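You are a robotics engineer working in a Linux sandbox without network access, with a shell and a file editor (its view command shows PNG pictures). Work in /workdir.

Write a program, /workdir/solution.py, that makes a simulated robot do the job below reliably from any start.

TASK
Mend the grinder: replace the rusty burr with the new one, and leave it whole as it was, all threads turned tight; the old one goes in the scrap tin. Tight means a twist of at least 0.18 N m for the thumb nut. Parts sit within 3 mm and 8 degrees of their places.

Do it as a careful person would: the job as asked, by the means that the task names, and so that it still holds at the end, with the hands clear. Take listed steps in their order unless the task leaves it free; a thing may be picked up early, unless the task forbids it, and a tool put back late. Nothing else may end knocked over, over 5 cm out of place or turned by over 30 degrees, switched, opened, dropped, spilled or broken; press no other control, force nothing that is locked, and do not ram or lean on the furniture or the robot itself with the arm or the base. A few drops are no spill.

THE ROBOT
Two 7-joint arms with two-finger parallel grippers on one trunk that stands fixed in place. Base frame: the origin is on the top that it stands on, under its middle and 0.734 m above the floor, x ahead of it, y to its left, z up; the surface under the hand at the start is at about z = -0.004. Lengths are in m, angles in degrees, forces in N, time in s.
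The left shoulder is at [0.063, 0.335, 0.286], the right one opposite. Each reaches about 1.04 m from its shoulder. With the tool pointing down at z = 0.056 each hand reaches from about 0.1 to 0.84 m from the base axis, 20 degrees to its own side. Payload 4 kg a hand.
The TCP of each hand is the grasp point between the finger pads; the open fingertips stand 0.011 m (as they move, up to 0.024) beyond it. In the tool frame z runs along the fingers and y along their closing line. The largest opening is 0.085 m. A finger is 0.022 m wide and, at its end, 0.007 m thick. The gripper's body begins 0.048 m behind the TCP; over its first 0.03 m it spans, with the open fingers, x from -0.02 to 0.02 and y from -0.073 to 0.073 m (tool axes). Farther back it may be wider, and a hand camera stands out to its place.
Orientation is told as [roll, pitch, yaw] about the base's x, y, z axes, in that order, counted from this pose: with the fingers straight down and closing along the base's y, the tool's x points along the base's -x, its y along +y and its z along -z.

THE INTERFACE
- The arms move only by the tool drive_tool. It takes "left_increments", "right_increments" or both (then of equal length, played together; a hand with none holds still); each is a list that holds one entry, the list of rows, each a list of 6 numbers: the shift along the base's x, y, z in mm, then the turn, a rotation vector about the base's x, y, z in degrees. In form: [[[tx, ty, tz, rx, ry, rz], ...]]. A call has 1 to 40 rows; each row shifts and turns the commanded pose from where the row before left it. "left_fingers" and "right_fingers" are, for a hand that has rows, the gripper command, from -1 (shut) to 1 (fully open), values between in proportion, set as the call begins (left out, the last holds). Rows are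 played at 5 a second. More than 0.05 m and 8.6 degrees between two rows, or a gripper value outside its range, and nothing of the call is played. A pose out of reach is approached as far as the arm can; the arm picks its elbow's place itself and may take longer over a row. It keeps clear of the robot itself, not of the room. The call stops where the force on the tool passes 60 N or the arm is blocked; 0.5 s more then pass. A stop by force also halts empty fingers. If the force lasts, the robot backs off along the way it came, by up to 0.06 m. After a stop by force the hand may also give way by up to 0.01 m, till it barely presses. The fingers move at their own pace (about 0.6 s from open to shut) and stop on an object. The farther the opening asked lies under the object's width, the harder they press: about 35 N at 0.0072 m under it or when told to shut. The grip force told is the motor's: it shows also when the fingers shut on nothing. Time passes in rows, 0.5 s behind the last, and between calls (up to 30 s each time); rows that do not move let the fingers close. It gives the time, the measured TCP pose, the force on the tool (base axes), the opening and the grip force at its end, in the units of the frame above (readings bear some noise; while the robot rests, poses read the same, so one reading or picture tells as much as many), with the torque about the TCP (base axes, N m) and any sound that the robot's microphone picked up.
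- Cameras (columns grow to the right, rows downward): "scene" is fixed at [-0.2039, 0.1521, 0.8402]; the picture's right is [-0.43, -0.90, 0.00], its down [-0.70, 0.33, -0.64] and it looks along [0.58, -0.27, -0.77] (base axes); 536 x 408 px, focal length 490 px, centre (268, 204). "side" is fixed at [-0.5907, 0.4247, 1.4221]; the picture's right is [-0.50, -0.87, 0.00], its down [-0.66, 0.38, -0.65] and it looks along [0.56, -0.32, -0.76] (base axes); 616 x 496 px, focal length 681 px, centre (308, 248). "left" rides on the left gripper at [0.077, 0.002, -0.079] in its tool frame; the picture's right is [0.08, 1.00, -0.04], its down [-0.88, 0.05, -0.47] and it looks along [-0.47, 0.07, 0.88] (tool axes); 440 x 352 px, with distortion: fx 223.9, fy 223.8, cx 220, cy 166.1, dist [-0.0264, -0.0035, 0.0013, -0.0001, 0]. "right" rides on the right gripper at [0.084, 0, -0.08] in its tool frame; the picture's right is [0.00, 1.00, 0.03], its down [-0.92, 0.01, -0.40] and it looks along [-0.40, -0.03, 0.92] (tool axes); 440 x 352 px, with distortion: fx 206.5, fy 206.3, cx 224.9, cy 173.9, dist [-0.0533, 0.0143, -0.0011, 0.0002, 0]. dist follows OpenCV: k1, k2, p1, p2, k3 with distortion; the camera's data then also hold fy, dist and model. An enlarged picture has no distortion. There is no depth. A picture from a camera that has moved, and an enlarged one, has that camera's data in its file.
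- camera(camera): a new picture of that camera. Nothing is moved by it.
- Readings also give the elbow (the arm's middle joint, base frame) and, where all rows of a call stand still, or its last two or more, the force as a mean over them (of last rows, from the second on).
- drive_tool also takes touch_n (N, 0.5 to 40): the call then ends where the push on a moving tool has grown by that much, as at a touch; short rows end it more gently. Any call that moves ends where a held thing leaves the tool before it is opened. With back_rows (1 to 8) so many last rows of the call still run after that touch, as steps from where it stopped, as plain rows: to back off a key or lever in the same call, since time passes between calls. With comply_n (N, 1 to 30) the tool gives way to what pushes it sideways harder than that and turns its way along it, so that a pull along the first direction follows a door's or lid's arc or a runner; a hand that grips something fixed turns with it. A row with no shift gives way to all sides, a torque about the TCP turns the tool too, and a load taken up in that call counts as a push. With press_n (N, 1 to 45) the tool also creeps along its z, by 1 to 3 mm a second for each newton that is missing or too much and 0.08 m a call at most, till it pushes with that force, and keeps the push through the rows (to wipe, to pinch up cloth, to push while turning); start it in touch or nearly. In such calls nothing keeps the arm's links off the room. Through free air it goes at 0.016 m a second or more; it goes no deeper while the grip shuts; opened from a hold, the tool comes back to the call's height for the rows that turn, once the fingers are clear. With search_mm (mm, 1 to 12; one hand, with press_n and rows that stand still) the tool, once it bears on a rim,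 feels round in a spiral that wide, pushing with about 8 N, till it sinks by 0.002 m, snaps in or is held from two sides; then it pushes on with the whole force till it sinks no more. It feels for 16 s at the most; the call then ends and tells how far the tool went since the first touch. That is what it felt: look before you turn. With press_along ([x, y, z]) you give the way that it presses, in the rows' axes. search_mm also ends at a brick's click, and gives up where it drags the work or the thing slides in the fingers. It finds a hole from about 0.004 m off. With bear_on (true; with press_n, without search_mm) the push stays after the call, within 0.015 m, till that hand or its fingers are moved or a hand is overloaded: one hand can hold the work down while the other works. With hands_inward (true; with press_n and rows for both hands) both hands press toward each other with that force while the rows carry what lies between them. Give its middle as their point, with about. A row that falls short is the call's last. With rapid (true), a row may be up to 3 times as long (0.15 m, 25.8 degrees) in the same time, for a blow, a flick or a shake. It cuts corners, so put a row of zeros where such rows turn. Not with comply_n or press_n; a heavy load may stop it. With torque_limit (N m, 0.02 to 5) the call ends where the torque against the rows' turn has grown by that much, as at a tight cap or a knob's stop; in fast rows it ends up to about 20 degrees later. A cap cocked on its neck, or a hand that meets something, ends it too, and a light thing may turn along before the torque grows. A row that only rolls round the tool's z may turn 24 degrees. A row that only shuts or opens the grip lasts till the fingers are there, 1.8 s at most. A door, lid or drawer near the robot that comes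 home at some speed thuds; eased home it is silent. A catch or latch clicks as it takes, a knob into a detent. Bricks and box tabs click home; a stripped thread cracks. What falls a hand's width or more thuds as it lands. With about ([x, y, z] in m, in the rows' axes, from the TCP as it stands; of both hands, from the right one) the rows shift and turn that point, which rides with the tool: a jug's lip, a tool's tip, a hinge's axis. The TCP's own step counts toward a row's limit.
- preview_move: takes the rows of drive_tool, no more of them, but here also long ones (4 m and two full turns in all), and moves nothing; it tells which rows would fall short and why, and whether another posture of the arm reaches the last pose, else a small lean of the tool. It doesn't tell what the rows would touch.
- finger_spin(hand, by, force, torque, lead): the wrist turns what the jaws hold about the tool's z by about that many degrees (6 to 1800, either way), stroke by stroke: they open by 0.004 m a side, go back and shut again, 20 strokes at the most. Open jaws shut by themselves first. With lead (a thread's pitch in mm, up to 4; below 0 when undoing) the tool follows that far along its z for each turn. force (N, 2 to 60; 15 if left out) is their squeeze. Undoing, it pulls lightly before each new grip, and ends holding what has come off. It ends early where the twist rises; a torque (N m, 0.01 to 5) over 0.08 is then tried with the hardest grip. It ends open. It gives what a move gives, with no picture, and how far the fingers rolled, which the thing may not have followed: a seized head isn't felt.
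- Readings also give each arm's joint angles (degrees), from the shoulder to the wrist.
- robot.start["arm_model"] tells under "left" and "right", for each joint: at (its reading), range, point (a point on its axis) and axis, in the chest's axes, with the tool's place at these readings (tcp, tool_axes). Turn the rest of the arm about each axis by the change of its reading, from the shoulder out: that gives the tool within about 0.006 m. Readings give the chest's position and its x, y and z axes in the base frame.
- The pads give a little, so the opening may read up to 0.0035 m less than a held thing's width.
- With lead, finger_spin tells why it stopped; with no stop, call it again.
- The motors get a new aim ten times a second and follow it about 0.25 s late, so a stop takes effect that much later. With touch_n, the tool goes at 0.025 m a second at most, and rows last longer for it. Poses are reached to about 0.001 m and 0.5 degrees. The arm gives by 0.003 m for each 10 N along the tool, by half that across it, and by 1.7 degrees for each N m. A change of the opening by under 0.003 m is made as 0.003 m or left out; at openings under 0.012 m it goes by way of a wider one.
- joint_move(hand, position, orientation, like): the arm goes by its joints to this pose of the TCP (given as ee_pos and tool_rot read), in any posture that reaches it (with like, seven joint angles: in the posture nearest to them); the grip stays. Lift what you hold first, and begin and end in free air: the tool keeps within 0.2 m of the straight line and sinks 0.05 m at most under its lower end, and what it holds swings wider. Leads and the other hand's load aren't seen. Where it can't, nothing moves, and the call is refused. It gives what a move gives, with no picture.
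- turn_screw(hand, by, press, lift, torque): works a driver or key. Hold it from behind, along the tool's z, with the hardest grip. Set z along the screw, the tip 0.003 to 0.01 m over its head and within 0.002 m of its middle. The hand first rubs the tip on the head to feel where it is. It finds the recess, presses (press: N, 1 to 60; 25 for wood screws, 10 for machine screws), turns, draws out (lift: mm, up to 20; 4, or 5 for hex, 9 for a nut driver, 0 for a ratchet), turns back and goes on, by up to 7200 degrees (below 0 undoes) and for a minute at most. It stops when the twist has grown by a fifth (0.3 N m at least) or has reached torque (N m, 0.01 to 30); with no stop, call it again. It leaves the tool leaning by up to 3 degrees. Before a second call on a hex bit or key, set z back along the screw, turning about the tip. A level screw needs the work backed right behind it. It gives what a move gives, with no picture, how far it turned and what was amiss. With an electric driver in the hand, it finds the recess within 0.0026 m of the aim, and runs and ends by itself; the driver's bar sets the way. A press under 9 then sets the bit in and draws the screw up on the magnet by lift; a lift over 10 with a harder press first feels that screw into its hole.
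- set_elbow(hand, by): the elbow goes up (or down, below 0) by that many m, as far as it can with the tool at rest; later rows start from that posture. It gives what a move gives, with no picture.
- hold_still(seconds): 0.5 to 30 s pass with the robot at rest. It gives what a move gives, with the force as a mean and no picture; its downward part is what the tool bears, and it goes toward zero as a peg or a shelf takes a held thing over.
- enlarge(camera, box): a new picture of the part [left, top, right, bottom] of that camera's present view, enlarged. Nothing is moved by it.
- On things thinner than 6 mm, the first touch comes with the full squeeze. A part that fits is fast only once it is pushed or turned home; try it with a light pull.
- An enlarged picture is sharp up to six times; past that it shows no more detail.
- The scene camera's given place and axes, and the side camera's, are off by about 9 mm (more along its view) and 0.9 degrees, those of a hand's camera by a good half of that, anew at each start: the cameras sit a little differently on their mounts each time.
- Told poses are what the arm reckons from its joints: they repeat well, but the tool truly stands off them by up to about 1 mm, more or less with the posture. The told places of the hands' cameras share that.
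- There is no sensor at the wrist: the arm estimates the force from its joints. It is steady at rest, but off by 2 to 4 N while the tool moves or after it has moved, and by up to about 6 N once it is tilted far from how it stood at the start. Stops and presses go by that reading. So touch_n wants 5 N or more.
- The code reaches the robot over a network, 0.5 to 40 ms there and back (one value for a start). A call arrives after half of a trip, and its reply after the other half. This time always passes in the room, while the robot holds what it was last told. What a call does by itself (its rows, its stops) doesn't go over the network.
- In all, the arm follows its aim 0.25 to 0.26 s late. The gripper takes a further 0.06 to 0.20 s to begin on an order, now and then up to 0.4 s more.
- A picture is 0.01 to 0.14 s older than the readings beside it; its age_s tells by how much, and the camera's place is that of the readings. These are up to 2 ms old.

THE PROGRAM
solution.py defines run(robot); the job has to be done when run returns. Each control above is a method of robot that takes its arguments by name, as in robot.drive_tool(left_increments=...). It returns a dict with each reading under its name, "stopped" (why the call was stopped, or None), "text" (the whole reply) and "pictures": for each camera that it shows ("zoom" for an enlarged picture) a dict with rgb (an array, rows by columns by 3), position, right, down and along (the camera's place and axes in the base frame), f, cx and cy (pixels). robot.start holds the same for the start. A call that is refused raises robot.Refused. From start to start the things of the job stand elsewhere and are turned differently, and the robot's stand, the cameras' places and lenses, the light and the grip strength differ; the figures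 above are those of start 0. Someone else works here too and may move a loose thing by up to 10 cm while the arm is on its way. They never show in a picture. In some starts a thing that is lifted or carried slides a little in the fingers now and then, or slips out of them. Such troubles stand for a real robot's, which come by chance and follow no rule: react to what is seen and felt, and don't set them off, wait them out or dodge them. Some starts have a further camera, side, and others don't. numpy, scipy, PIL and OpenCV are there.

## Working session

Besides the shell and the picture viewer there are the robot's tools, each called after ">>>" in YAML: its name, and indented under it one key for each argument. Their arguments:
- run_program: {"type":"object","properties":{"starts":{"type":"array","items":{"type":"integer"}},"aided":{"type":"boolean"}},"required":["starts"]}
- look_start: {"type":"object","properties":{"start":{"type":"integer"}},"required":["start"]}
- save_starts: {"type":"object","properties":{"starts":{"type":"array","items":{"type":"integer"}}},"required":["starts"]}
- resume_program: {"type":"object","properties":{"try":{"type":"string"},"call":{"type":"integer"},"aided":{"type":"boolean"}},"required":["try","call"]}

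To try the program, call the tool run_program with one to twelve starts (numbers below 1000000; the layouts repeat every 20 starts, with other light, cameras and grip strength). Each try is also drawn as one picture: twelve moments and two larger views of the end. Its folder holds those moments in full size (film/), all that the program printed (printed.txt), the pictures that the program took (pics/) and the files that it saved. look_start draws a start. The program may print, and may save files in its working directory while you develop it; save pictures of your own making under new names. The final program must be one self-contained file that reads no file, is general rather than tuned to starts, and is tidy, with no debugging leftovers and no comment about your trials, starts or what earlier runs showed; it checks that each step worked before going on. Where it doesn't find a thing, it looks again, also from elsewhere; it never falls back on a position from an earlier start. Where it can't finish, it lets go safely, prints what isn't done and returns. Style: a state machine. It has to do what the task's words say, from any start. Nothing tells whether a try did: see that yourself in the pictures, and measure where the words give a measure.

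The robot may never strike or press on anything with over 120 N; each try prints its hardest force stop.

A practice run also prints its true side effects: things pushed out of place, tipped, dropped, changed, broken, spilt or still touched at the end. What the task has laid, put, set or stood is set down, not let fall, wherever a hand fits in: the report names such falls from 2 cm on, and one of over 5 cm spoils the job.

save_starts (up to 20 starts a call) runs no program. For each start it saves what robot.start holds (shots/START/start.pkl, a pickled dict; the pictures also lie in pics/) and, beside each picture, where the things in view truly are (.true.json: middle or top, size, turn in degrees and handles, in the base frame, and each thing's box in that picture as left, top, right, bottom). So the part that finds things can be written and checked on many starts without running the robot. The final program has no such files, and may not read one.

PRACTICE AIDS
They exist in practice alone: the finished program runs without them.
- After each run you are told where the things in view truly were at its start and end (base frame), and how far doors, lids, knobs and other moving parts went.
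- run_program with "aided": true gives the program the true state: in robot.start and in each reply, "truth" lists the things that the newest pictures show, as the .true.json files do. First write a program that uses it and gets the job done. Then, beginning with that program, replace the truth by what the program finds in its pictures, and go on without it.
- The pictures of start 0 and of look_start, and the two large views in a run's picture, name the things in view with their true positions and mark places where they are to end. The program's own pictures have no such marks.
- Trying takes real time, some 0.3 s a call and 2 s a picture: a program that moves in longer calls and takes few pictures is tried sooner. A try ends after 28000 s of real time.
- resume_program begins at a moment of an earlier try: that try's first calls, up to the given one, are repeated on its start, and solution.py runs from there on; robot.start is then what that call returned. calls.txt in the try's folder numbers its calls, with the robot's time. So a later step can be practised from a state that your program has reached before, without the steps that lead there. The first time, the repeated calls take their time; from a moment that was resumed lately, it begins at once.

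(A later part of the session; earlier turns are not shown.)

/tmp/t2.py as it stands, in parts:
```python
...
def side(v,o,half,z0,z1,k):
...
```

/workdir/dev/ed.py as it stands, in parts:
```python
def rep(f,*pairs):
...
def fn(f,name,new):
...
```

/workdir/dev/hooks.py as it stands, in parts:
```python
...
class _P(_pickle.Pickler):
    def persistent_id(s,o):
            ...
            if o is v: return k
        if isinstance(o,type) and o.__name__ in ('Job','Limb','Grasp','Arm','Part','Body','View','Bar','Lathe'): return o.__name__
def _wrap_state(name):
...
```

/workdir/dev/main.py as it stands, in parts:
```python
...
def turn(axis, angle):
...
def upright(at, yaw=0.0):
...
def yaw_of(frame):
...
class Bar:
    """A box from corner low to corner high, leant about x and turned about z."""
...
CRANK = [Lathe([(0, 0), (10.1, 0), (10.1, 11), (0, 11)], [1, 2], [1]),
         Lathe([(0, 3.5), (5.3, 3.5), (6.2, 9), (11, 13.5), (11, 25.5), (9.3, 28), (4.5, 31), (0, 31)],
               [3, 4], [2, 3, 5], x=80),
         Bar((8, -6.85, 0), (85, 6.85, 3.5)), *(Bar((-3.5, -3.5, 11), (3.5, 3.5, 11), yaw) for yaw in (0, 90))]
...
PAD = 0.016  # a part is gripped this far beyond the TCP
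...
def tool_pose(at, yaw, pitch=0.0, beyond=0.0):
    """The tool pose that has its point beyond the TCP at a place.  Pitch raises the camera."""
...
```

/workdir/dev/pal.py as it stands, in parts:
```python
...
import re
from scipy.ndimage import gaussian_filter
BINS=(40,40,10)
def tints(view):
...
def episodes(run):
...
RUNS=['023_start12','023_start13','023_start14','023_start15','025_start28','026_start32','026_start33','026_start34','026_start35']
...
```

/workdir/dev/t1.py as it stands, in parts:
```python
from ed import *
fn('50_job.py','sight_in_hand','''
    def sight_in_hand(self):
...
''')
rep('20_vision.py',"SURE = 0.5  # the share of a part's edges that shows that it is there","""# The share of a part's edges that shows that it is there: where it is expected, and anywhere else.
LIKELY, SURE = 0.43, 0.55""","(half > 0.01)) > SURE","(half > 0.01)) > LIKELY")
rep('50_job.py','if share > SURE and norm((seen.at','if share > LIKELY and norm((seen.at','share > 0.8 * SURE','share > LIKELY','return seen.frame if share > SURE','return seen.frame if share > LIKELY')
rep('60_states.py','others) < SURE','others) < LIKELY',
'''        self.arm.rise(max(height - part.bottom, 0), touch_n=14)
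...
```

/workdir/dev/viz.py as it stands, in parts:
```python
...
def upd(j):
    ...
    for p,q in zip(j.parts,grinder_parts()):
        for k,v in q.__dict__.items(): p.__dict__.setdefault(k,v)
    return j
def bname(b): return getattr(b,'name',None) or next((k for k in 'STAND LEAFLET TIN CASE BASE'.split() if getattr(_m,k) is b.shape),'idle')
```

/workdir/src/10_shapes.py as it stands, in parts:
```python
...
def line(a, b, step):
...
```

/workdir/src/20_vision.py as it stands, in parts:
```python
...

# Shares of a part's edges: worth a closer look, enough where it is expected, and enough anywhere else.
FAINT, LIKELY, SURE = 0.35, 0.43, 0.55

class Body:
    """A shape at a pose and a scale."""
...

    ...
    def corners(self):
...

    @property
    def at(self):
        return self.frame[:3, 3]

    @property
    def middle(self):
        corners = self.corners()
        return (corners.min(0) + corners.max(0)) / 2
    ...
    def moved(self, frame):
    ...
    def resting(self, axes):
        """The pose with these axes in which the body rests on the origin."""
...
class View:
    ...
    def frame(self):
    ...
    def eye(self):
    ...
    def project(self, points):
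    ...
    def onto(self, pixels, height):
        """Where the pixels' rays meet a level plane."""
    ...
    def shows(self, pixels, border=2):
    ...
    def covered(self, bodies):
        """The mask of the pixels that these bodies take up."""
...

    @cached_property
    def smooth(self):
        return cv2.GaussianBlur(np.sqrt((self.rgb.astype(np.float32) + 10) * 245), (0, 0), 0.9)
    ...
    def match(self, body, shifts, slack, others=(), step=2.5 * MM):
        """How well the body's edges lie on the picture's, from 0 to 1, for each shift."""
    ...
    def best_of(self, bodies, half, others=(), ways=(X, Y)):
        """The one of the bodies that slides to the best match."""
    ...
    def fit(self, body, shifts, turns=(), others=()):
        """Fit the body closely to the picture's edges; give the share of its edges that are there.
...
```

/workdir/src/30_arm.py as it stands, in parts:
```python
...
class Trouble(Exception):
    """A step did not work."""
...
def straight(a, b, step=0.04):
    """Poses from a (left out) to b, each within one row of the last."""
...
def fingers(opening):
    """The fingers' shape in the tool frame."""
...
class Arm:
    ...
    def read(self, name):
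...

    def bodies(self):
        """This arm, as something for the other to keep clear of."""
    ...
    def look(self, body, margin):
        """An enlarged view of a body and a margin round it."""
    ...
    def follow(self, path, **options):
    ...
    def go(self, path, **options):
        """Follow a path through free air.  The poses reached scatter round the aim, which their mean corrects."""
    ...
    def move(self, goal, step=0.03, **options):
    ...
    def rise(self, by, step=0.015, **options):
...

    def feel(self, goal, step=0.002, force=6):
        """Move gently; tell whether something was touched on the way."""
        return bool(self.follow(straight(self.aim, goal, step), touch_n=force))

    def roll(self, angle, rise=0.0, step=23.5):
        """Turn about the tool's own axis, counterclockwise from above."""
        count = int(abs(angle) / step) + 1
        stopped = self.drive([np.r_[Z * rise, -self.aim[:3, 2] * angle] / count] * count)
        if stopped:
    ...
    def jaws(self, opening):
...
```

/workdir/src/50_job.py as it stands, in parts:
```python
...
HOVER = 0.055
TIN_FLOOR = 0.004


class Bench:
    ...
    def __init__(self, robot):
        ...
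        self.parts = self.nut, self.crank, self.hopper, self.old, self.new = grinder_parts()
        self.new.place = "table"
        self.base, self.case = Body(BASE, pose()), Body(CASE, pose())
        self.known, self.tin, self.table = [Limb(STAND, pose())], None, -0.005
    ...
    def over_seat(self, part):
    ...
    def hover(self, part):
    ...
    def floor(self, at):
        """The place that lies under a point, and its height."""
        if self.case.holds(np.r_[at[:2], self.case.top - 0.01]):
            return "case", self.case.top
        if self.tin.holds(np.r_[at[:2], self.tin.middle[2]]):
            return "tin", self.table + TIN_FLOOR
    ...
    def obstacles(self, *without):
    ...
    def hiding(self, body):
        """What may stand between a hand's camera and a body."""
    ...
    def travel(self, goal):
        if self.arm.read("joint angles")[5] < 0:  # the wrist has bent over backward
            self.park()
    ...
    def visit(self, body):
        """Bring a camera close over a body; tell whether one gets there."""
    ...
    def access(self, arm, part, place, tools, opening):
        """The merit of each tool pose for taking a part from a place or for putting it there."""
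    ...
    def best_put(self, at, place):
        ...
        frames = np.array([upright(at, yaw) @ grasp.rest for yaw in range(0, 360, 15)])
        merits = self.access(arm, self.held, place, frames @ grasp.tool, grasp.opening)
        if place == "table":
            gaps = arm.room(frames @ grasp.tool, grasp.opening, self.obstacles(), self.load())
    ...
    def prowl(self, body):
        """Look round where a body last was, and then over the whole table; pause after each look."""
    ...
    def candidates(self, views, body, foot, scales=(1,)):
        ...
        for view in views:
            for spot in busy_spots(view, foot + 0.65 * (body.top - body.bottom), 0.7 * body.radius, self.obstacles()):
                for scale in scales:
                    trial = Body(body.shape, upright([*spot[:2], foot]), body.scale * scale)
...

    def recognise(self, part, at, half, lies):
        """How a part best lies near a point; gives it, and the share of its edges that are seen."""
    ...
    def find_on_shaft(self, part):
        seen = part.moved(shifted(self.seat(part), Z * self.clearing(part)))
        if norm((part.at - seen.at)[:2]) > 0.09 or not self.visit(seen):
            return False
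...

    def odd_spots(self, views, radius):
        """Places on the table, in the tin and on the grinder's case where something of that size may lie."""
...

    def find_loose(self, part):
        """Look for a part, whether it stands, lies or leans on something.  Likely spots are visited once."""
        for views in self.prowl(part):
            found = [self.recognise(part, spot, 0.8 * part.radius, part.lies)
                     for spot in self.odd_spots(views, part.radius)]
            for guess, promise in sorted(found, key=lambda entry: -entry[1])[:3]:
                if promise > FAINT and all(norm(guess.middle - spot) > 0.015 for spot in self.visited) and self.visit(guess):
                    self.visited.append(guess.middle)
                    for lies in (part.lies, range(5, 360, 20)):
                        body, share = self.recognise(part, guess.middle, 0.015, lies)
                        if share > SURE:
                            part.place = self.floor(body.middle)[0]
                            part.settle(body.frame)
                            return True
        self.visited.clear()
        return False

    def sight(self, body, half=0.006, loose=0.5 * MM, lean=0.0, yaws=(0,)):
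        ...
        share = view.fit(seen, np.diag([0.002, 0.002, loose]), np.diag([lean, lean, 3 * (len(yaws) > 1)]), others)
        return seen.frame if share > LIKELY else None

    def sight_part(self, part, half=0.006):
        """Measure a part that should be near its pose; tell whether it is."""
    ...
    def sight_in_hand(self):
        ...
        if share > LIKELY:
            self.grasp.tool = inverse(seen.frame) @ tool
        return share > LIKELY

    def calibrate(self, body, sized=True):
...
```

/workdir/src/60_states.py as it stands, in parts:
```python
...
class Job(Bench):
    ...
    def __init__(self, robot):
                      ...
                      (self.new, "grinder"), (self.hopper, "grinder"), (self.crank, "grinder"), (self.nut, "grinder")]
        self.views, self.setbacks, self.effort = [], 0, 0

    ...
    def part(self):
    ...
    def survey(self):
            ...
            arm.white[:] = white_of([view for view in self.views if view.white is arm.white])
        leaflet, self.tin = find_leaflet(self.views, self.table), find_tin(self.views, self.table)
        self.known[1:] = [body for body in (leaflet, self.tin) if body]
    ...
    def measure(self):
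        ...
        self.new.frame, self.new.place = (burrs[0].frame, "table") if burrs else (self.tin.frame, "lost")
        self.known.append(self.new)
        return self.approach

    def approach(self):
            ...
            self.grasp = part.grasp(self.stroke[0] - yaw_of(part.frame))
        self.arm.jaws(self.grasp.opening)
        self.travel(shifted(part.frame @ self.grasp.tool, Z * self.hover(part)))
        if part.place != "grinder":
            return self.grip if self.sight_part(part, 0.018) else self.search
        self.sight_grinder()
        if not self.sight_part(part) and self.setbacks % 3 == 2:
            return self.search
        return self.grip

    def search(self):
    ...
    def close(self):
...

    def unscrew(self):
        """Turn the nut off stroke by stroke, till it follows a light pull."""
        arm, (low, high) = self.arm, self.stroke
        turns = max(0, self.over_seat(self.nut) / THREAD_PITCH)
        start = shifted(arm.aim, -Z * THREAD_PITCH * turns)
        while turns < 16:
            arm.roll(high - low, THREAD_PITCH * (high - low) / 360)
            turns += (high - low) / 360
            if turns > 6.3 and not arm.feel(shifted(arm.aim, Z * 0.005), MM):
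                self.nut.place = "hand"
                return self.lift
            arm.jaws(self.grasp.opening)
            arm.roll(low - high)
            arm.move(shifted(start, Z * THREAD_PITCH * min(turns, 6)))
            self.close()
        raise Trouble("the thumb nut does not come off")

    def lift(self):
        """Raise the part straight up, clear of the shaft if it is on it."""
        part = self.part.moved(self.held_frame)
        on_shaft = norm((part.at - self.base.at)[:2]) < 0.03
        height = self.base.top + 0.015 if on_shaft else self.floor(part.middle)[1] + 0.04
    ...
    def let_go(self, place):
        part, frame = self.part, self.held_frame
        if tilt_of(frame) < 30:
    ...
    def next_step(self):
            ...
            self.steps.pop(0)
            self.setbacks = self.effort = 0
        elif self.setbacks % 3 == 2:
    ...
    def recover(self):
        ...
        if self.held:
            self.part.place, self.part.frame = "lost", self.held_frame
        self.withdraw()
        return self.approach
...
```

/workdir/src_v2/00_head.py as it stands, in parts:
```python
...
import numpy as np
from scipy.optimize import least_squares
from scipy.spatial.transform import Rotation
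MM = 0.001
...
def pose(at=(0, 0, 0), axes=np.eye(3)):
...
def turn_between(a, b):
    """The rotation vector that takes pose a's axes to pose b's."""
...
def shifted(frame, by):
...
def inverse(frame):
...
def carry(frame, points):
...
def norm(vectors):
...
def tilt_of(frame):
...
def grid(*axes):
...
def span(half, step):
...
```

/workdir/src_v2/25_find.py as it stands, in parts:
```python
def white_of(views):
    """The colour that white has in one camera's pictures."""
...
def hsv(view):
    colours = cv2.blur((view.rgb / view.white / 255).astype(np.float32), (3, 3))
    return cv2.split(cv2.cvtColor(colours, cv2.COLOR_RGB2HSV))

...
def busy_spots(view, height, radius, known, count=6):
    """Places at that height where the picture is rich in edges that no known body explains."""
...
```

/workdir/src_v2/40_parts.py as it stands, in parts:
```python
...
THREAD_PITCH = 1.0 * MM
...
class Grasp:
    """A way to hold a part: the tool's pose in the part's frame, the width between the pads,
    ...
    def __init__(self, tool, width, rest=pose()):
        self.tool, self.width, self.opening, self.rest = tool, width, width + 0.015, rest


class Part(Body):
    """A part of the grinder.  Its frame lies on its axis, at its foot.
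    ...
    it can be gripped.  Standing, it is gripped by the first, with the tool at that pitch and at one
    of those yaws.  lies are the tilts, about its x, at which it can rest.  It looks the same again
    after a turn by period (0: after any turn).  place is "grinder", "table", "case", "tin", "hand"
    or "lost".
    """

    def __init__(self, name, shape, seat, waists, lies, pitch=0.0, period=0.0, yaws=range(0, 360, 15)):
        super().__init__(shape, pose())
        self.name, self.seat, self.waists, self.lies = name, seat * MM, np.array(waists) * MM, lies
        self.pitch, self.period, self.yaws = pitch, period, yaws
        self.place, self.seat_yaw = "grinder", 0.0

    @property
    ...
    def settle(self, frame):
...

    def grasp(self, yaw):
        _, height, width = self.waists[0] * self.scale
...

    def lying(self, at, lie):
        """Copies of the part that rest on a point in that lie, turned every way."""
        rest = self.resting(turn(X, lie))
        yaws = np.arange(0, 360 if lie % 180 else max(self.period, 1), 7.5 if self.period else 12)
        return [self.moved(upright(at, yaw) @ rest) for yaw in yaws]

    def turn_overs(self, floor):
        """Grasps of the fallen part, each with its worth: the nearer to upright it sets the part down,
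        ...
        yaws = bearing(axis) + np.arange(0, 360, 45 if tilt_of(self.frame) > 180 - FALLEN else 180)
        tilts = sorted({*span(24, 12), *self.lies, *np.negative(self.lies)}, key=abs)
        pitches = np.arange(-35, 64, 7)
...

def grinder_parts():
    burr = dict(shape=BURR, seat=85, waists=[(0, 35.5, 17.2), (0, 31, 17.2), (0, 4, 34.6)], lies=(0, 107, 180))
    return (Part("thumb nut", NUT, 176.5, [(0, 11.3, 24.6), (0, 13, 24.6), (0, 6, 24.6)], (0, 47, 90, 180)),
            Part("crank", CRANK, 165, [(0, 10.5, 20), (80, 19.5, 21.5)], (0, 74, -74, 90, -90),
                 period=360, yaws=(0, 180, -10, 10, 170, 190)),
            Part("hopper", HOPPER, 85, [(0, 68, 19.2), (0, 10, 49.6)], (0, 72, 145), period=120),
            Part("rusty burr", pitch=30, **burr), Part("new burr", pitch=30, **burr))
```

```bash
cd /workdir/dev && python - <<'E'
from ed import rep, fn
fn('25_find.py','busy_spots','''
def tints(rgb):
    """Each colour's cell among TINTS, which count steps of redness, yellowness and brightness."""
    red, green, blue = np.moveaxis(np.sqrt(rgb + 4), -1, 0)
    total = red + green + blue
    levels = 0.25 + 2.5 * (red - green) / total, 0.25 + 2.5 * (green - blue) / total, total / 50
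    return np.ravel_multi_index([(level * n).astype(int) for level, n in zip(levels, TINTS)], TINTS, mode="clip")


def palette(rgb):
    """The share that each tint has among some colours."""
    counts = np.bincount(tints(rgb).ravel(), minlength=np.prod(TINTS)).reshape(TINTS)
    return gaussian_filter(counts / max(counts.sum(), 1), 0.8).ravel()


def contrast(likeness, outline, free):
    """By how much the likeness is greater in an outline than just round it.  Only free pixels count."""
    wide = int(np.sqrt(outline.sum()) / 6) * 2 + 5
    inside = free & (outline > 0)
    band = free & (cv2.dilate(outline, np.ones((wide, wide))) > cv2.dilate(outline, np.ones((3, 3))))
    enough = min(inside.sum(), band.sum()) > 0.2 * outline.sum()
    return likeness[inside].mean() - likeness[band].mean() if enough else 0.0


def hot_spots(view, heat, height, radius, count):
    """The places at that height where a patch of that radius stands out most in heat, a map of the view."""
    size = np.clip(radius * view.f / (view.eye[2] - height), 3, 80)
    heat = cv2.GaussianBlur(heat.astype(np.float32), (0, 0), 0.6 * size, borderType=cv2.BORDER_CONSTANT)
    heat -= cv2.blur(heat, (int(5 * size),) * 2)
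    v, u = np.nonzero((heat == cv2.dilate(heat, np.ones((int(size) | 1,) * 2))) & (heat > 0.025))
    spots = view.onto(np.c_[u, v][np.argsort(-heat[v, u])], height)
    return list(spots[norm(spots[:, :2] - [0.3, 0]) < 0.7][:count])
''')
rep('25_find.py','def white_of(views):','''# ---------------------------------------------------------------- colours

TINTS = (40, 40, 10)
STEEL = [value * (1 - warmth * np.array([0, 0.4, 0.7])) for value, warmth in grid(range(40, 256, 4), span(0.2, 0.02) + 0.2)]


def white_of(views):''','''    colours = cv2.blur((view.rgb / view.white / 255).astype(np.float32), (3, 3))
    return cv2.split(cv2.cvtColor(colours, cv2.COLOR_RGB2HSV))''','''    return cv2.split(cv2.cvtColor(view.colours / 255, cv2.COLOR_RGB2HSV))''')
rep('20_vision.py','''    @cached_property
    def smooth(self):''','''    def free_of(self, bodies):
        """Which pixels lie well outside these bodies and the fingers."""
        return cv2.dilate(self.covered([*bodies, *self.fingers]), np.ones((9, 9))) == 0

    @property
    def colours(self):
        return cv2.blur((self.rgb / self.white).astype(np.float32), (3, 3))

    @cached_property
    def smooth(self):''')
rep('00_head.py','from scipy.optimize','from scipy.ndimage import gaussian_filter\nfrom scipy.optimize')
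rep('40_parts.py','''        self.place, self.seat_yaw = "grinder", 0.0
''','''        self.place, self.seat_yaw, self.palettes = "grinder", 0.0, []
''','''    def grasp(self, yaw):''','''    def learn_colours(self, view, frame):
        inside = cv2.erode(view.covered([self.moved(frame)]), np.ones((5, 5))) > 0
        self.palettes.append(palette(view.colours[inside & view.free_of([])]))

    def grasp(self, yaw):''','(0, 72, 145), period','(0, 72, 145, 180), period',
'''width + 0.015, rest
''','''width + 0.015, rest
        self.retreat = pose(-Z * 0.055 * (width > 0.04))  # the hopper's cone overhangs fingers that hold its foot
''')
rep('50_job.py','''        self.new.place = "table"
''','''        self.new.place, self.new.palettes = "table", [palette(np.array(STEEL))]
        self.views, self.backdrop = [], 0.0
''','''            for spot in busy_spots(view, foot + 0.65 * (body.top - body.bottom), 0.7 * body.radius, self.obstacles()):
''','''            edges = np.clip(np.hypot(*view.slopes) / (8 * view.grain) - 1, 0, 3) * view.free_of(self.obstacles())
            for spot in hot_spots(view, edges / 2, foot + 0.65 * (body.top - body.bottom), 0.7 * body.radius, 6):
''','''        merits = self.access(arm, self.held, place, frames @ grasp.tool, grasp.opening)
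''','''        merits = np.min([self.access(arm, self.held, place, frames @ tool, grasp.opening)
                         for tool in (grasp.tool, grasp.tool @ grasp.retreat)], 0)
''','''        return seen.frame if share > LIKELY else None
''','''        if share <= LIKELY:
            return None
        if body in self.parts:
            body.learn_colours(view, seen.frame)
        return seen.frame
''','''            self.grasp.tool = inverse(seen.frame) @ tool
''','''            self.grasp.tool = inverse(seen.frame) @ tool
            part.learn_colours(view, seen.frame)
''','''            return "case", self.case.top
''','''            return "case", self.case.top + COLLAR * (norm((at - self.base.at)[:2]) < 0.032)
''','TIN_FLOOR = 0.004\n','TIN_FLOOR = 0.004\nCOLLAR = 0.0075  # the height of the ring round the shaft on the grinder\'s case\n')
fn('50_job.py','recognise','''
    def likeness(self, view, part):
        """For each pixel, how likely it is from its colour to belong to a part."""
        own = np.mean(part.palettes, 0)
        return (own / (own + self.backdrop + palette(view.colours) + 1e-4))[tints(view.colours)]

    def recognise(self, part, at, half, lies):
        """How a part best lies near a point: gives it, the share of its edges that are seen, and its contrast."""
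        at, others, found = np.r_[at[:2], self.floor(at)[1]], self.hiding(part), []
        view = self.arm.look(Body([Bar((0, 0, 0), (0, 0, part.radius / MM))], pose(at)), part.radius + half)
        likeness, free = self.likeness(view, part), view.free_of(self.obstacles(self.tin, self.case, self.base))
        for lie in lies:
            body = view.best_of(part.lying(at, lie), half, others)
            share = view.fit(body, np.diag([0.002, 0.002, MM]), np.diag([1.5, 1.5, 4]), others)
            colour = contrast(likeness, view.covered([body]), free)
            found.append((share + colour + 0.08 * (lie in part.lies), body, share, colour))
        return max(found, key=lambda entry: entry[0])[1:]
''')
fn('50_job.py','odd_spots','''
    def likely_spots(self, views, part):
        """Places on the table, in the tin and on the grinder's case that have a part's colours."""
        spots, up, radius = [], 0.4 * part.radius, min(0.7 * part.radius, 0.025)
        for view in views:
            likeness = self.likeness(view, part) * view.free_of(self.obstacles(self.tin, self.case, self.base))
            spots += hot_spots(view, likeness * view.free_of([self.case, self.base]), self.table + up, radius, 3)
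            spots += [spot for spot in hot_spots(view, likeness, self.case.top + up, radius, 3)
                      if self.floor(spot)[0] == "case"][:2]
        return [spot for n, spot in enumerate(spots) if all(norm(spot - other) > 0.02 for other in spots[:n])]

    def first_visit(self, body):
        """Visit a body, unless its spot has been tried in vain before; tell whether the camera is there."""
        if any(norm(body.middle - spot) < 0.015 for spot in self.visited) or not self.visit(body):
            return False
        self.visited.append(body.middle)
        return True
''')
fn('50_job.py','find_loose','''
    def find_loose(self, part):
        """Look for a part, whether it stands, lies or leans on something."""
        for views in self.prowl(part):
            found = [self.recognise(part, spot, 0.8 * part.radius, part.lies)
                     for spot in self.likely_spots(views, part)]
            for guess, _, colour in sorted(found, key=lambda entry: -sum(entry[1:])):
                if colour > 0.7 * DISTINCT and self.first_visit(guess):
                    body, share, colour = self.recognise(part, guess.middle, 0.007 + 0.4 * part.radius,
                                                         [*part.lies, *range(25, 350, 20)])
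                    if share > SURE and colour > DISTINCT:
                        part.place = self.floor(body.middle)[0]
                        part.settle(body.frame)
                        return True
        self.visited.clear()
        return False
''')
rep('50_job.py','or not self.visit(seen):','or not self.first_visit(seen):')
rep('20_vision.py','''# Shares of a part's edges: worth a closer look, enough where it is expected, and enough anywhere else.
FAINT, LIKELY, SURE = 0.35, 0.43, 0.55''','''LIKELY = 0.43  # the share of a part's edges that shows that it is where it is expected
SURE, DISTINCT = 0.5, 0.25  # the share of edges and the contrast in colour that show it anywhere else''')
rep('60_states.py','self.views, self.setbacks, self.effort = [], 0, 0','self.setbacks = self.effort = 0',
'''        leaflet, self.tin = find''','''        self.backdrop = np.mean([palette(view.colours) for view in self.views], 0)
        leaflet, self.tin = find''',
'''        if not self.sight_part(part) and self.setbacks % 3 == 2:
            return self.search
        return self.grip
''','''        self.sight_part(part)
        return self.grip
''','''            self.part.place, self.part.frame = "lost", self.held_frame
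''','''            self.part.frame = self.held_frame
        if self.held or self.setbacks % 3 == 0 and self.part.palettes:
            self.part.place = "lost"
''','''        self.arm.jaws(self.grasp.opening)
        self.arm.rise(self.hover(part))
''','''        self.arm.jaws(self.grasp.opening)
        clear = self.arm.aim @ self.grasp.retreat
        self.arm.go(straight(self.arm.aim, clear, 0.015) + straight(clear, shifted(clear, Z * self.hover(part)), 0.015))
''')
fn('60_states.py','unscrew','''
    def unscrew(self):
        """Turn the nut off stroke by stroke, till it follows a light pull."""
        arm, (low, high) = self.arm, self.stroke
        turns = max(0, self.over_seat(self.nut) / THREAD_PITCH)
        start = shifted(arm.aim, -Z * THREAD_PITCH * turns)
        while turns < 16:
            arm.roll(high - low, THREAD_PITCH * (high - low) / 360)
            turns += (high - low) / 360
            arm.jaws(self.grasp.opening)
            arm.roll(low - high)
            goal = shifted(start, Z * THREAD_PITCH * min(turns, 6))
            arm.move(goal)
            self.close()
            if turns > 6.3:
                arm.feel(shifted(goal, Z * 0.005), MM)
                if (arm.tool - goal)[2, 3] > 0.0025:
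                    self.nut.place = "hand"
                    return self.lift
        raise Trouble("the thumb nut does not come off")
''')
fn('30_arm.py','feel','''
    def feel(self, goal, step=0.002, force=6):
        """Move gently up or down; tell whether something was touched.  A touch leaves the aim on its line."""
        touched = bool(self.follow(straight(self.aim, goal, step), touch_n=force))
        if touched and norm((self.tool - goal)[:2, 3]) < 0.003 and norm(turn_between(self.tool, goal)) < 2:
            self.aim = shifted(goal, Z * (self.tool - goal)[2, 3])
        return touched
''')
rep('30_arm.py','''    def bodies(self):''','''    @property
    def tangled(self):
        """Whether the shoulder or the wrist has bent over backward, or a joint is wound to its end."""
        angles = self.read("joint angles")
        return angles[5] < 0 or angles[1] < -15 and abs(angles[2]) > 90 or abs(angles[::2]).max() > 173

    def bodies(self):''')
rep('50_job.py','''if self.arm.read("joint angles")[5] < 0:  # the wrist has bent over backward''','if self.arm.tangled:')
E
python build.py hooks.py; cat > pal3.py <<'E'
import pal,main
from pal import *
pal.tints=lambda v:v.colours; pal.palette=main.palette
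for run in sys.argv[1:] or RUNS:
    for e in episodes(run):
        j=e['job']; part=j.part; part.place='lost'; part.palettes=[e['fg']] if part is not j.new else [main.palette(np.array(STEEL))]; j.backdrop=e['bg']; tr=e['truth']; c0=np.array(tr['centre']); o=[]
        def at(n):
            v=e['V'](n)
            if j.arm.side[0]!=v.side: j.arm,j.idle=j.idle,j.arm; j.idle.bodies=lambda:[]
            return v
        for n in e['wide'][:12]:
            v=at(n)
            if v.shows(v.project(c0),15):
                S=j.likely_spots([v],part); d=[norm((s-c0)[:2]) for s in S]; o.append('%s/%d'%(np.argmin(d)+1 if d and min(d)<.8*part.radius else '-',len(S)))
        best=None
        for n in e['close']:
            v=e['V'](n); u=v.project(c0)
            if v.shows(u,100) and part.radius*v.f/norm(c0-v.eye)<190 and (best is None or norm(c0-v.eye)<best[0]-.01): best=(norm(c0-v.eye),n)
        r=''
        if best:
            v=at(best[1]); j.arm.look=lambda *a:v
            b,s,col=j.recognise(part,c0+[.005,-.004,0],0.007+0.4*part.radius,[*part.lies,*range(25,350,20)]); c=b.moved(pose()).corners()
            r='d%.2f s%.2f c%.2f tilt %.0f/%d err %s'%(best[0],s,col,tilt_of(b.frame),tr['tilt'],((carry(b.frame,(c.min(0)+c.max(0))/2)-c0)*1000).round().astype(int))
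        print(run[-2:],e['part'],*o,r,flush=True)
E
time python pal3.py
```

```text
12 thumb nut 1/1 1/1 d0.15 s1.00 c0.73 tilt 1/0 err [ 0 -1 -1]
12 crank 1/3 d0.16 s0.75 c0.56 tilt 90/90 err [0 0 2]
12 hopper 1/1 1/2 d0.19 s0.84 c0.53 tilt 0/0 err [ 1 -2  0]
12 rusty burr -/3 -/4 1/3 1/4 1/1 1/2 1/5 d0.17 s0.67 c0.71 tilt 109/107 err [1 0 4]
12 new burr 1/3 1/2 d0.18 s0.73 c0.25 tilt 107/107 err [ 1 -1  1]
13 thumb nut 1/1 1/1 d0.14 s0.98 c0.78 tilt 2/0 err [ 1  0 -3]
13 crank 1/3 3/3 d0.15 s0.59 c0.46 tilt 20/167 err [-2  0 10]
13 hopper 2/2 2/2 d0.17 s0.92 c0.51 tilt 0/0 err [-1  0 -1]
13 rusty burr 1/5 1/3 1/4 1/3 d0.15 s0.67 c0.66 tilt 61/60 err [ 0 -1 -1]
14 thumb nut 1/4 1/2 d0.16 s1.00 c0.79 tilt 1/0 err [-1  0 -1]
14 crank d0.17 s0.69 c0.62 tilt 81/74 err [-1 -1  0]
14 hopper 1/4 1/3 d0.16 s0.73 c0.33 tilt 72/72 err [0 0 0]
14 rusty burr 1/3 1/1 d0.17 s0.63 c0.78 tilt 1/0 err [0 0 0]
14 new burr 3/3 3/3 d0.17 s0.74 c0.33 tilt 2/0 err [0 1 0]
28 rusty burr 1/3 d0.18 s0.79 c0.76 tilt 108/107 err [0 1 1]
32 thumb nut 1/1 d0.16 s0.79 c0.73 tilt 90/90 err [ 0  0 -1]
33 thumb nut 4/4 1/1 d0.17 s0.93 c0.62 tilt 90/90 err [-1  1  2]
33 crank 1/4 d0.17 s0.80 c0.29 tilt 74/74 err [-1  0  2]
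33 hopper 1/3 1/1 1/2 d0.39 s0.85 c0.36 tilt 179/180 err [-1  1 -3]
34 thumb nut 1/1 1/1 d0.32 s0.71 c0.80 tilt 89/90 err [-1  0  0]
34 hopper 1/3 d0.20 s0.79 c0.41 tilt 50/51 err [-1  0  0]
34 rusty burr 1/2 2/3 d0.24 s0.58 c0.51 tilt 1/0 err [ 0 -1  1]
35 thumb nut 1/2 1/3 d0.15 s0.93 c0.76 tilt 89/90 err [ 0  1 -1]
35 crank 1/5 d0.17 s0.67 c0.44 tilt 3/164 err [-3  1  6]
35 hopper d0.16 s0.80 c0.44 tilt 71/71 err [ 0  0 -1]
real	4m16.340s
user	4m15.039s
sys	0m0.506s
```

```bash
cd /workdir/dev && python - <<'E'
from ed import rep, fn
fn('40_parts.py','lying','''
    def lying(self, at, lie):
        """Copies of the part that rest on a point in that lie, turned every way."""
        rest = self.resting(turn(Y, lie[1]) @ turn(X, lie[0]))
        yaws = np.arange(0, 360 if lie[0] % 180 else max(self.period, 1), 7.5 if self.period else 12)
        return [self.moved(upright(at, yaw) @ rest) for yaw in yaws]
''')
rep('40_parts.py','''    of those yaws.  lies are the tilts, about its x, at which it can rest.  It looks the same again
    after a turn by period (0: after any turn).  place is "grinder", "table", "case", "tin", "hand"
    or "lost".
    """

    def __init__(self, name, shape, seat, waists, lies, pitch=0.0, period=0.0, yaws=range(0, 360, 15)):
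        super().__init__(shape, pose())
        self.name, self.seat, self.waists, self.lies = name, seat * MM, np.array(waists) * MM, lies
        self.pitch, self.period, self.yaws = pitch, period, yaws
''','''    of its yaws.  It can rest at those tilts.  A lie is a turn about its x and then one about y: lies
    are those on a bare table, leans those against something.  It looks the same again after a turn
    by period (0: after any turn).  place is "grinder", "table", "case", "tin", "hand" or "lost".
    """

    yaws = range(0, 360, 15)
    leans = [(tilt, 0) for tilt in range(25, 350, 20)]

    def __init__(self, name, shape, seat, waists, tilts, pitch=0.0, period=0.0):
        super().__init__(shape, pose())
        self.name, self.seat, self.waists = name, seat * MM, np.array(waists) * MM
        self.pitch, self.period, self.tilts, self.lies = pitch, period, tilts, [(tilt, 0) for tilt in tilts]
''','*self.lies, *np.negative(self.lies)','*self.tilts, *np.negative(self.tilts)',
'''def grinder_parts():''','''class Crank(Part):
    yaws = 0, 180, -10, 10, 170, 190
    leans = [(180, 0), *itertools.product((0, 82, -82, 180), (-22, -11, 11, 22))]

    def __init__(self):
        super().__init__("crank", CRANK, 165, [(0, 10.5, 20), (80, 19.5, 21.5)], (0, 74, -74, 90, -90), period=360)
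        self.lies.append((180, -13))

    def turn_overs(self, floor):
        """Upside down, it is taken by the hub and rolled far enough to sink on its side.  Right side
        up, it only has to be levelled."""
        tilt, yaw = tilt_of(self.frame), yaw_of(self.frame)
        if 30 < tilt < 145:
            yield from super().turn_overs(floor)
            return
        _, height, width = self.waists[0] * self.scale
        for way, roll in grid((0, 180), (-50, 50)):
            tool = tool_pose(carry(self.frame, Z * (height if tilt < 90 else 0.002)), yaw + way, 0, PAD)
            rolled = shifted(self.resting(turn(tool[:3, 0], roll) @ self.frame[:3, :3]), Z * 0.005)
            yield 1.0, Grasp(inverse(self.frame) @ tool, width, pose() if tilt < 90 else rolled)


def grinder_parts():''','lies=(0, 107, 180)','tilts=(0, 107, 180)','''            Part("crank", CRANK, 165, [(0, 10.5, 20), (80, 19.5, 21.5)], (0, 74, -74, 90, -90),
                 period=360, yaws=(0, 180, -10, 10, 170, 190)),
''','''            Crank(),
''')
rep('50_job.py','''                if colour > 0.7 * DISTINCT and self.first_visit(guess):
                    body, share, colour = self.recognise(part, guess.middle, 0.007 + 0.4 * part.radius,
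                                                         [*part.lies, *range(25, 350, 20)])
                    if share > SURE and colour > DISTINCT:
''','''                if colour > DISTINCT and self.first_visit(guess):
                    half = 0.007 + 0.4 * part.radius
                    body, share, colour = self.recognise(part, guess.middle, half, part.lies + part.leans)
                    if share > LIKELY and colour > DISTINCT and share + colour > SURE:
''')
rep('20_vision.py','''LIKELY = 0.43  # the share of a part's edges that shows that it is where it is expected
SURE, DISTINCT = 0.5, 0.25  # the share of edges and the contrast in colour that show it anywhere else''',
'''LIKELY = 0.43  # the share of a part's edges that shows that it is where it is expected
DISTINCT = 0.15  # the least contrast in colour that a part has with what is round it
SURE = 0.9  # the sum of the two that shows a part anywhere''')
rep('60_states.py','''        self.known.append(self.new)
''','''        if burrs:
            sharpest = max(self.views, key=lambda view: view.match(self.new, np.zeros((1, 3)), MM)[0])
            self.new.learn_colours(sharpest, self.new.frame)
        self.known.append(self.new)
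''','''        self.arm.jaws(self.grasp.opening)
        clear = self.arm.aim @ self.grasp.retreat
        self.arm.go(straight(self.arm.aim, clear, 0.015) + straight(clear, shifted(clear, Z * self.hover(part)), 0.015))
''','''        if abs(arm.aim[2, 1]) > 0.3:  # the lower finger needs room to open
            arm.rise(0.006)
        arm.jaws(self.grasp.opening)
        clear = arm.aim @ self.grasp.retreat
        arm.go(straight(arm.aim, clear, 0.015) + straight(clear, shifted(clear, Z * self.hover(part)), 0.015))
''','part, frame = self.part, self.held_frame','arm, part, frame = self.arm, self.part, self.held_frame')
rep('/workdir/dev/hooks.py',"('Job','Limb',","('Job','Crank','Limb',")
rep('/workdir/dev/viz.py',"        for k,v in q.__dict__.items(): p.__dict__.setdefault(k,v)\n","        for k,v in q.__dict__.items(): p.__dict__.setdefault(k,v)\n        p.lies=q.lies; p.__class__=type(q)\n")
rep('/workdir/dev/pal3.py','[*part.lies,*range(25,350,20)]','part.lies+part.leans',"        j=e['job'];","        if e['part']!='crank': continue\n        j=e['job'];")
E
python build.py hooks.py; time python pal3.py
```

```text
12 crank 1/3 d0.16 s0.75 c0.56 tilt 90/90 err [0 0 2]
13 crank 1/3 3/3 d0.15 s0.69 c0.40 tilt 168/167 err [ 1  1 -3]
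14 crank d0.17 s0.69 c0.62 tilt 81/74 err [-1 -1  0]
33 crank 1/4 d0.17 s0.80 c0.29 tilt 74/74 err [-1  0  2]
35 crank 1/5 d0.17 s0.85 c0.46 tilt 174/164 err [-1  1  4]
real	1m16.398s
user	1m16.276s
sys	0m0.168s
```

```bash
cd /workdir && wc -l src/*.py && cat dev/mode.txt && cat src/00_head.py src/10_shapes.py
```

```text
   91 src/00_head.py
  105 src/10_shapes.py
  261 src/20_vision.py
  111 src/25_find.py
  291 src/30_arm.py
  117 src/40_parts.py
  403 src/50_job.py
  372 src/60_states.py
 1751 total
drop 8 7 6 5 4 3 2 1
"""Mend the coffee grinder: swap its rusty burr for the new one.

A state machine (class Job) takes the thumb nut, the crank and the hopper off, lays the
rusty burr in the scrap tin, and builds the grinder up again with the new burr.  Every part
is measured in the hand camera's pictures, by fitting its edges, just before it is gripped,
while it is held, and after it is let go.  Lengths are in m and angles in degrees, unless
said otherwise; a pose is a 4 x 4 matrix.
"""
import contextlib
import itertools
from functools import cached_property

import cv2
import numpy as np
from scipy.ndimage import gaussian_filter
from scipy.optimize import least_squares
from scipy.spatial.transform import Rotation

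MM = 0.001
X, Y, Z = np.eye(3)


# ---------------------------------------------------------------- poses

def pose(at=(0, 0, 0), axes=np.eye(3)):
    result = np.eye(4)
    result[:3, :3], result[:3, 3] = axes, at
    return result


def turn(axis, angle):
    return Rotation.from_rotvec(np.asarray(axis, float) * angle, degrees=True).as_matrix()


def turn_between(a, b):
    """The rotation vector that takes pose a's axes to pose b's."""
    return Rotation.from_matrix(b[:3, :3] @ a[:3, :3].T).as_rotvec(degrees=True)


def upright(at, yaw=0.0):
    return pose(at, turn(Z, yaw))


def shifted(frame, by):
    return pose(frame[:3, 3] + by, frame[:3, :3])


def turned(frame, by, about):
    """The pose after the rotation vector by has acted about a point."""
    axes = turn(by, 1)
    return pose(about + axes @ (frame[:3, 3] - about), axes @ frame[:3, :3])


def inverse(frame):
    return pose(-frame[:3, :3].T @ frame[:3, 3], frame[:3, :3].T)


def carry(frame, points):
    return np.asarray(points) @ frame[:3, :3].T + frame[:3, 3]


def norm(vectors):
    return np.sqrt(np.einsum("...i,...i", vectors, vectors))


def unit(vectors):
    return vectors / np.maximum(norm(vectors), 1e-12)[..., None]


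def bearing(vector):
    return np.degrees(np.arctan2(vector[1], vector[0]))


def yaw_of(frame):
    return bearing(frame[:3, 0])


def tilt_of(frame):
    return np.degrees(np.arccos(np.clip(frame[2, 2], -1, 1)))


def wrap(angle, period=360.0):
    return (angle + period / 2) % period - period / 2


def grid(*axes):
    return np.stack(np.meshgrid(*axes, indexing="ij"), -1).reshape(-1, len(axes))


def span(half, step):
    return np.arange(-round(half / step), round(half / step) + 1) * step
# ---------------------------------------------------------------- shapes (given in mm)

class Lathe:
    """A solid of revolution, from its closed (radius, height) outline.  rings number the corners
    that show as edges, sides the stretches whose silhouettes do."""

    def __init__(self, outline, rings, sides, x=0.0):
        self.outline = np.array(outline, float) * MM
        self.rings, self.sides, self.centre = rings, sides, X * x * MM

    @cached_property
    def mask(self):
        cells = np.round(self.outline / (0.1 * MM)).astype(np.int32) + 8
        mask = cv2.fillPoly(np.zeros(cells.max(0)[::-1] + 8, np.uint8), [cells], 1)
        mask[:, :8] = mask[:, 8:9]
        return cv2.erode(mask, np.ones((7, 7), np.uint8)) > 0

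    def holds(self, points):
        points = points - self.centre
        cells = (np.stack([points[..., 2], norm(points[..., :2])], -1) / (0.1 * MM)).astype(int) + 8
        cells = np.clip(cells, 0, np.array(self.mask.shape) - 1)
        return self.mask[cells[..., 0], cells[..., 1]]

    def distance(self, points):
        """From the cylinder round it."""
        points = points - self.centre
        (_, low), (radius, high) = self.outline.min(0), self.outline.max(0)
        return box_distance(np.stack([norm(points[..., :2]), points[..., 2]], -1), [-radius, low], [radius, high])

    @cached_property
    def pieces(self):
        """The corners of the convex pieces that make up its silhouette."""
        out = np.array([turn(Z, yaw)[:, 0] for yaw in np.arange(0, 360, 22.5)])
        rings = [self.centre + radius * out + height * Z for radius, height in self.outline]
        return np.concatenate([rings, np.roll(rings, 1, 0)], 1)

    def corners(self):
        return self.pieces[:, :16].reshape(-1, 3)

    def edges(self, eye, step):
        for radius, height in self.outline[self.rings]:
            angle = np.linspace(0, 2 * np.pi, max(16, int(2 * np.pi * radius / step)), endpoint=False)
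            out = np.c_[np.cos(angle), np.sin(angle), 0 * angle]
            yield self.centre + radius * out + height * Z, np.cross(Z, out)
        eye = eye - self.centre
        for side in self.sides:
            (r0, z0), (r1, z1) = self.outline[side:side + 2]
            cosine = (r0 + (r1 - r0) * (eye[2] - z0) / (z1 - z0)) / max(norm(eye[:2]), 1e-9)
            for sign in (-1, 1) if abs(cosine) < 0.95 else ():
                out = turn(Z, bearing(eye) + sign * np.degrees(np.arccos(cosine)))[:, 0]
                yield line(self.centre + r0 * out + z0 * Z, self.centre + r1 * out + z1 * Z, step)


class Bar:
    """A box from corner low to corner high, leant about x and turned about z."""

    def __init__(self, low, high, yaw=0.0, lean=0.0):
        self.low, self.high, self.axes = np.array(low) * MM, np.array(high) * MM, turn(Z, yaw) @ turn(X, lean)
        self.pieces = [self.corners()]

    def holds(self, points):
        points = points @ self.axes
        return np.all((points > self.low + 0.3 * MM) & (points < self.high - 0.3 * MM), -1)

    def distance(self, points):
        return box_distance(points @ self.axes, self.low, self.high)

    def corners(self):
        return grid(*zip(self.low, self.high)) @ self.axes.T

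    def edges(self, eye, step):
        for y, z in itertools.product(*zip(self.low[1:], self.high[1:])):
            yield line(self.axes @ [self.low[0], y, z], self.axes @ [self.high[0], y, z], step)


def box_distance(points, low, high):
    beyond = np.maximum(low - points, points - high)
    return norm(np.maximum(beyond, 0)) + np.minimum(beyond.max(-1), 0)


def line(a, b, step):
    count = max(2, int(norm(b - a) / step))
    return a + np.outer((np.arange(count) + 0.5) / count, b - a), np.tile(unit(b - a), (count, 1))


NUT = [Lathe([(3, 0), (8.6, 0), (8.6, 3), (12.5, 4.2), (12.5, 15), (11.4, 16), (5, 18.5), (0, 18.5), (0, 14), (3, 14)],
             [0, 1, 3, 4], [1, 3, 5])]
CRANK = [Lathe([(0, 0), (10.1, 0), (10.1, 11), (0, 11)], [1, 2], [1]),
         Lathe([(0, 3.5), (5.3, 3.5), (6.2, 9), (11, 13.5), (11, 25.5), (9.3, 28), (4.5, 31), (0, 31)],
               [3, 4], [2, 3, 5], x=80),
         Bar((8, -6.85, 0), (85, 6.85, 3.5)), *(Bar((-3.5, -3.5, 11), (3.5, 3.5, 11), yaw) for yaw in (0, 90))]
HOPPER = [Lathe([(21.2, 0), (24.8, 0), (24.8, 24), (43.35, 56), (40.3, 56), (21.2, 24)], [0, 1, 3, 4], [1, 2]),
          Lathe([(5.2, 42), (9.6, 42), (9.6, 80), (5.2, 80)], [2, 3], [1]),
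          *(Bar((10, -2.6, 47), (34, 2.6, 51), yaw) for yaw in (90, 210, 330))]
BURR = [Lathe([(5.2, 0), (17.3, 0), (17.3, 8), (10.8, 20.3), (8.6, 21), (8.6, 37.7), (8, 38.5), (5.2, 38.5)],
              [0, 1, 2, 3, 5, 7], [2, 4])]
BASE = [Lathe([(25.5, 85), (29.7, 85), (29.7, 92.5), (25.5, 92.5)], [1, 2, 3], []),
        Lathe([(0, 85), (4.6, 85), (4.6, 165), (3, 165), (3, 177), (3, 187), (2, 188.3), (0, 188.3)], [6], [1, 4])]
CASE = [Bar((-65, -65, 0), (65, 65, 10)), Bar((-58, -58, 10), (58, 58, 85))]
TIN = [Bar((-58, -44, 0), (58, 44, 27))]
LEAFLET = [Bar((-210, 0, 0), (210, 4, 305), lean=-29.8), Bar((-210, 0, 0), (210, 193, 4)),
           Bar((-190, 60, 0), (190, 193, 110)), Bar((-190, 110, 110), (190, 170, 200))]
STAND = [Lathe([(0, 0), (57, 0), (57, 30), (0, 30)], [], []), Bar((-100, -40, 20), (70, 40, 115)),
         Bar((-40, -65, 100), (40, 25, 900), yaw=90, lean=-14),
         *(Bar((10, y - 50, 0), (110, y + 50, 200)) for y in (-330, 330))]
```

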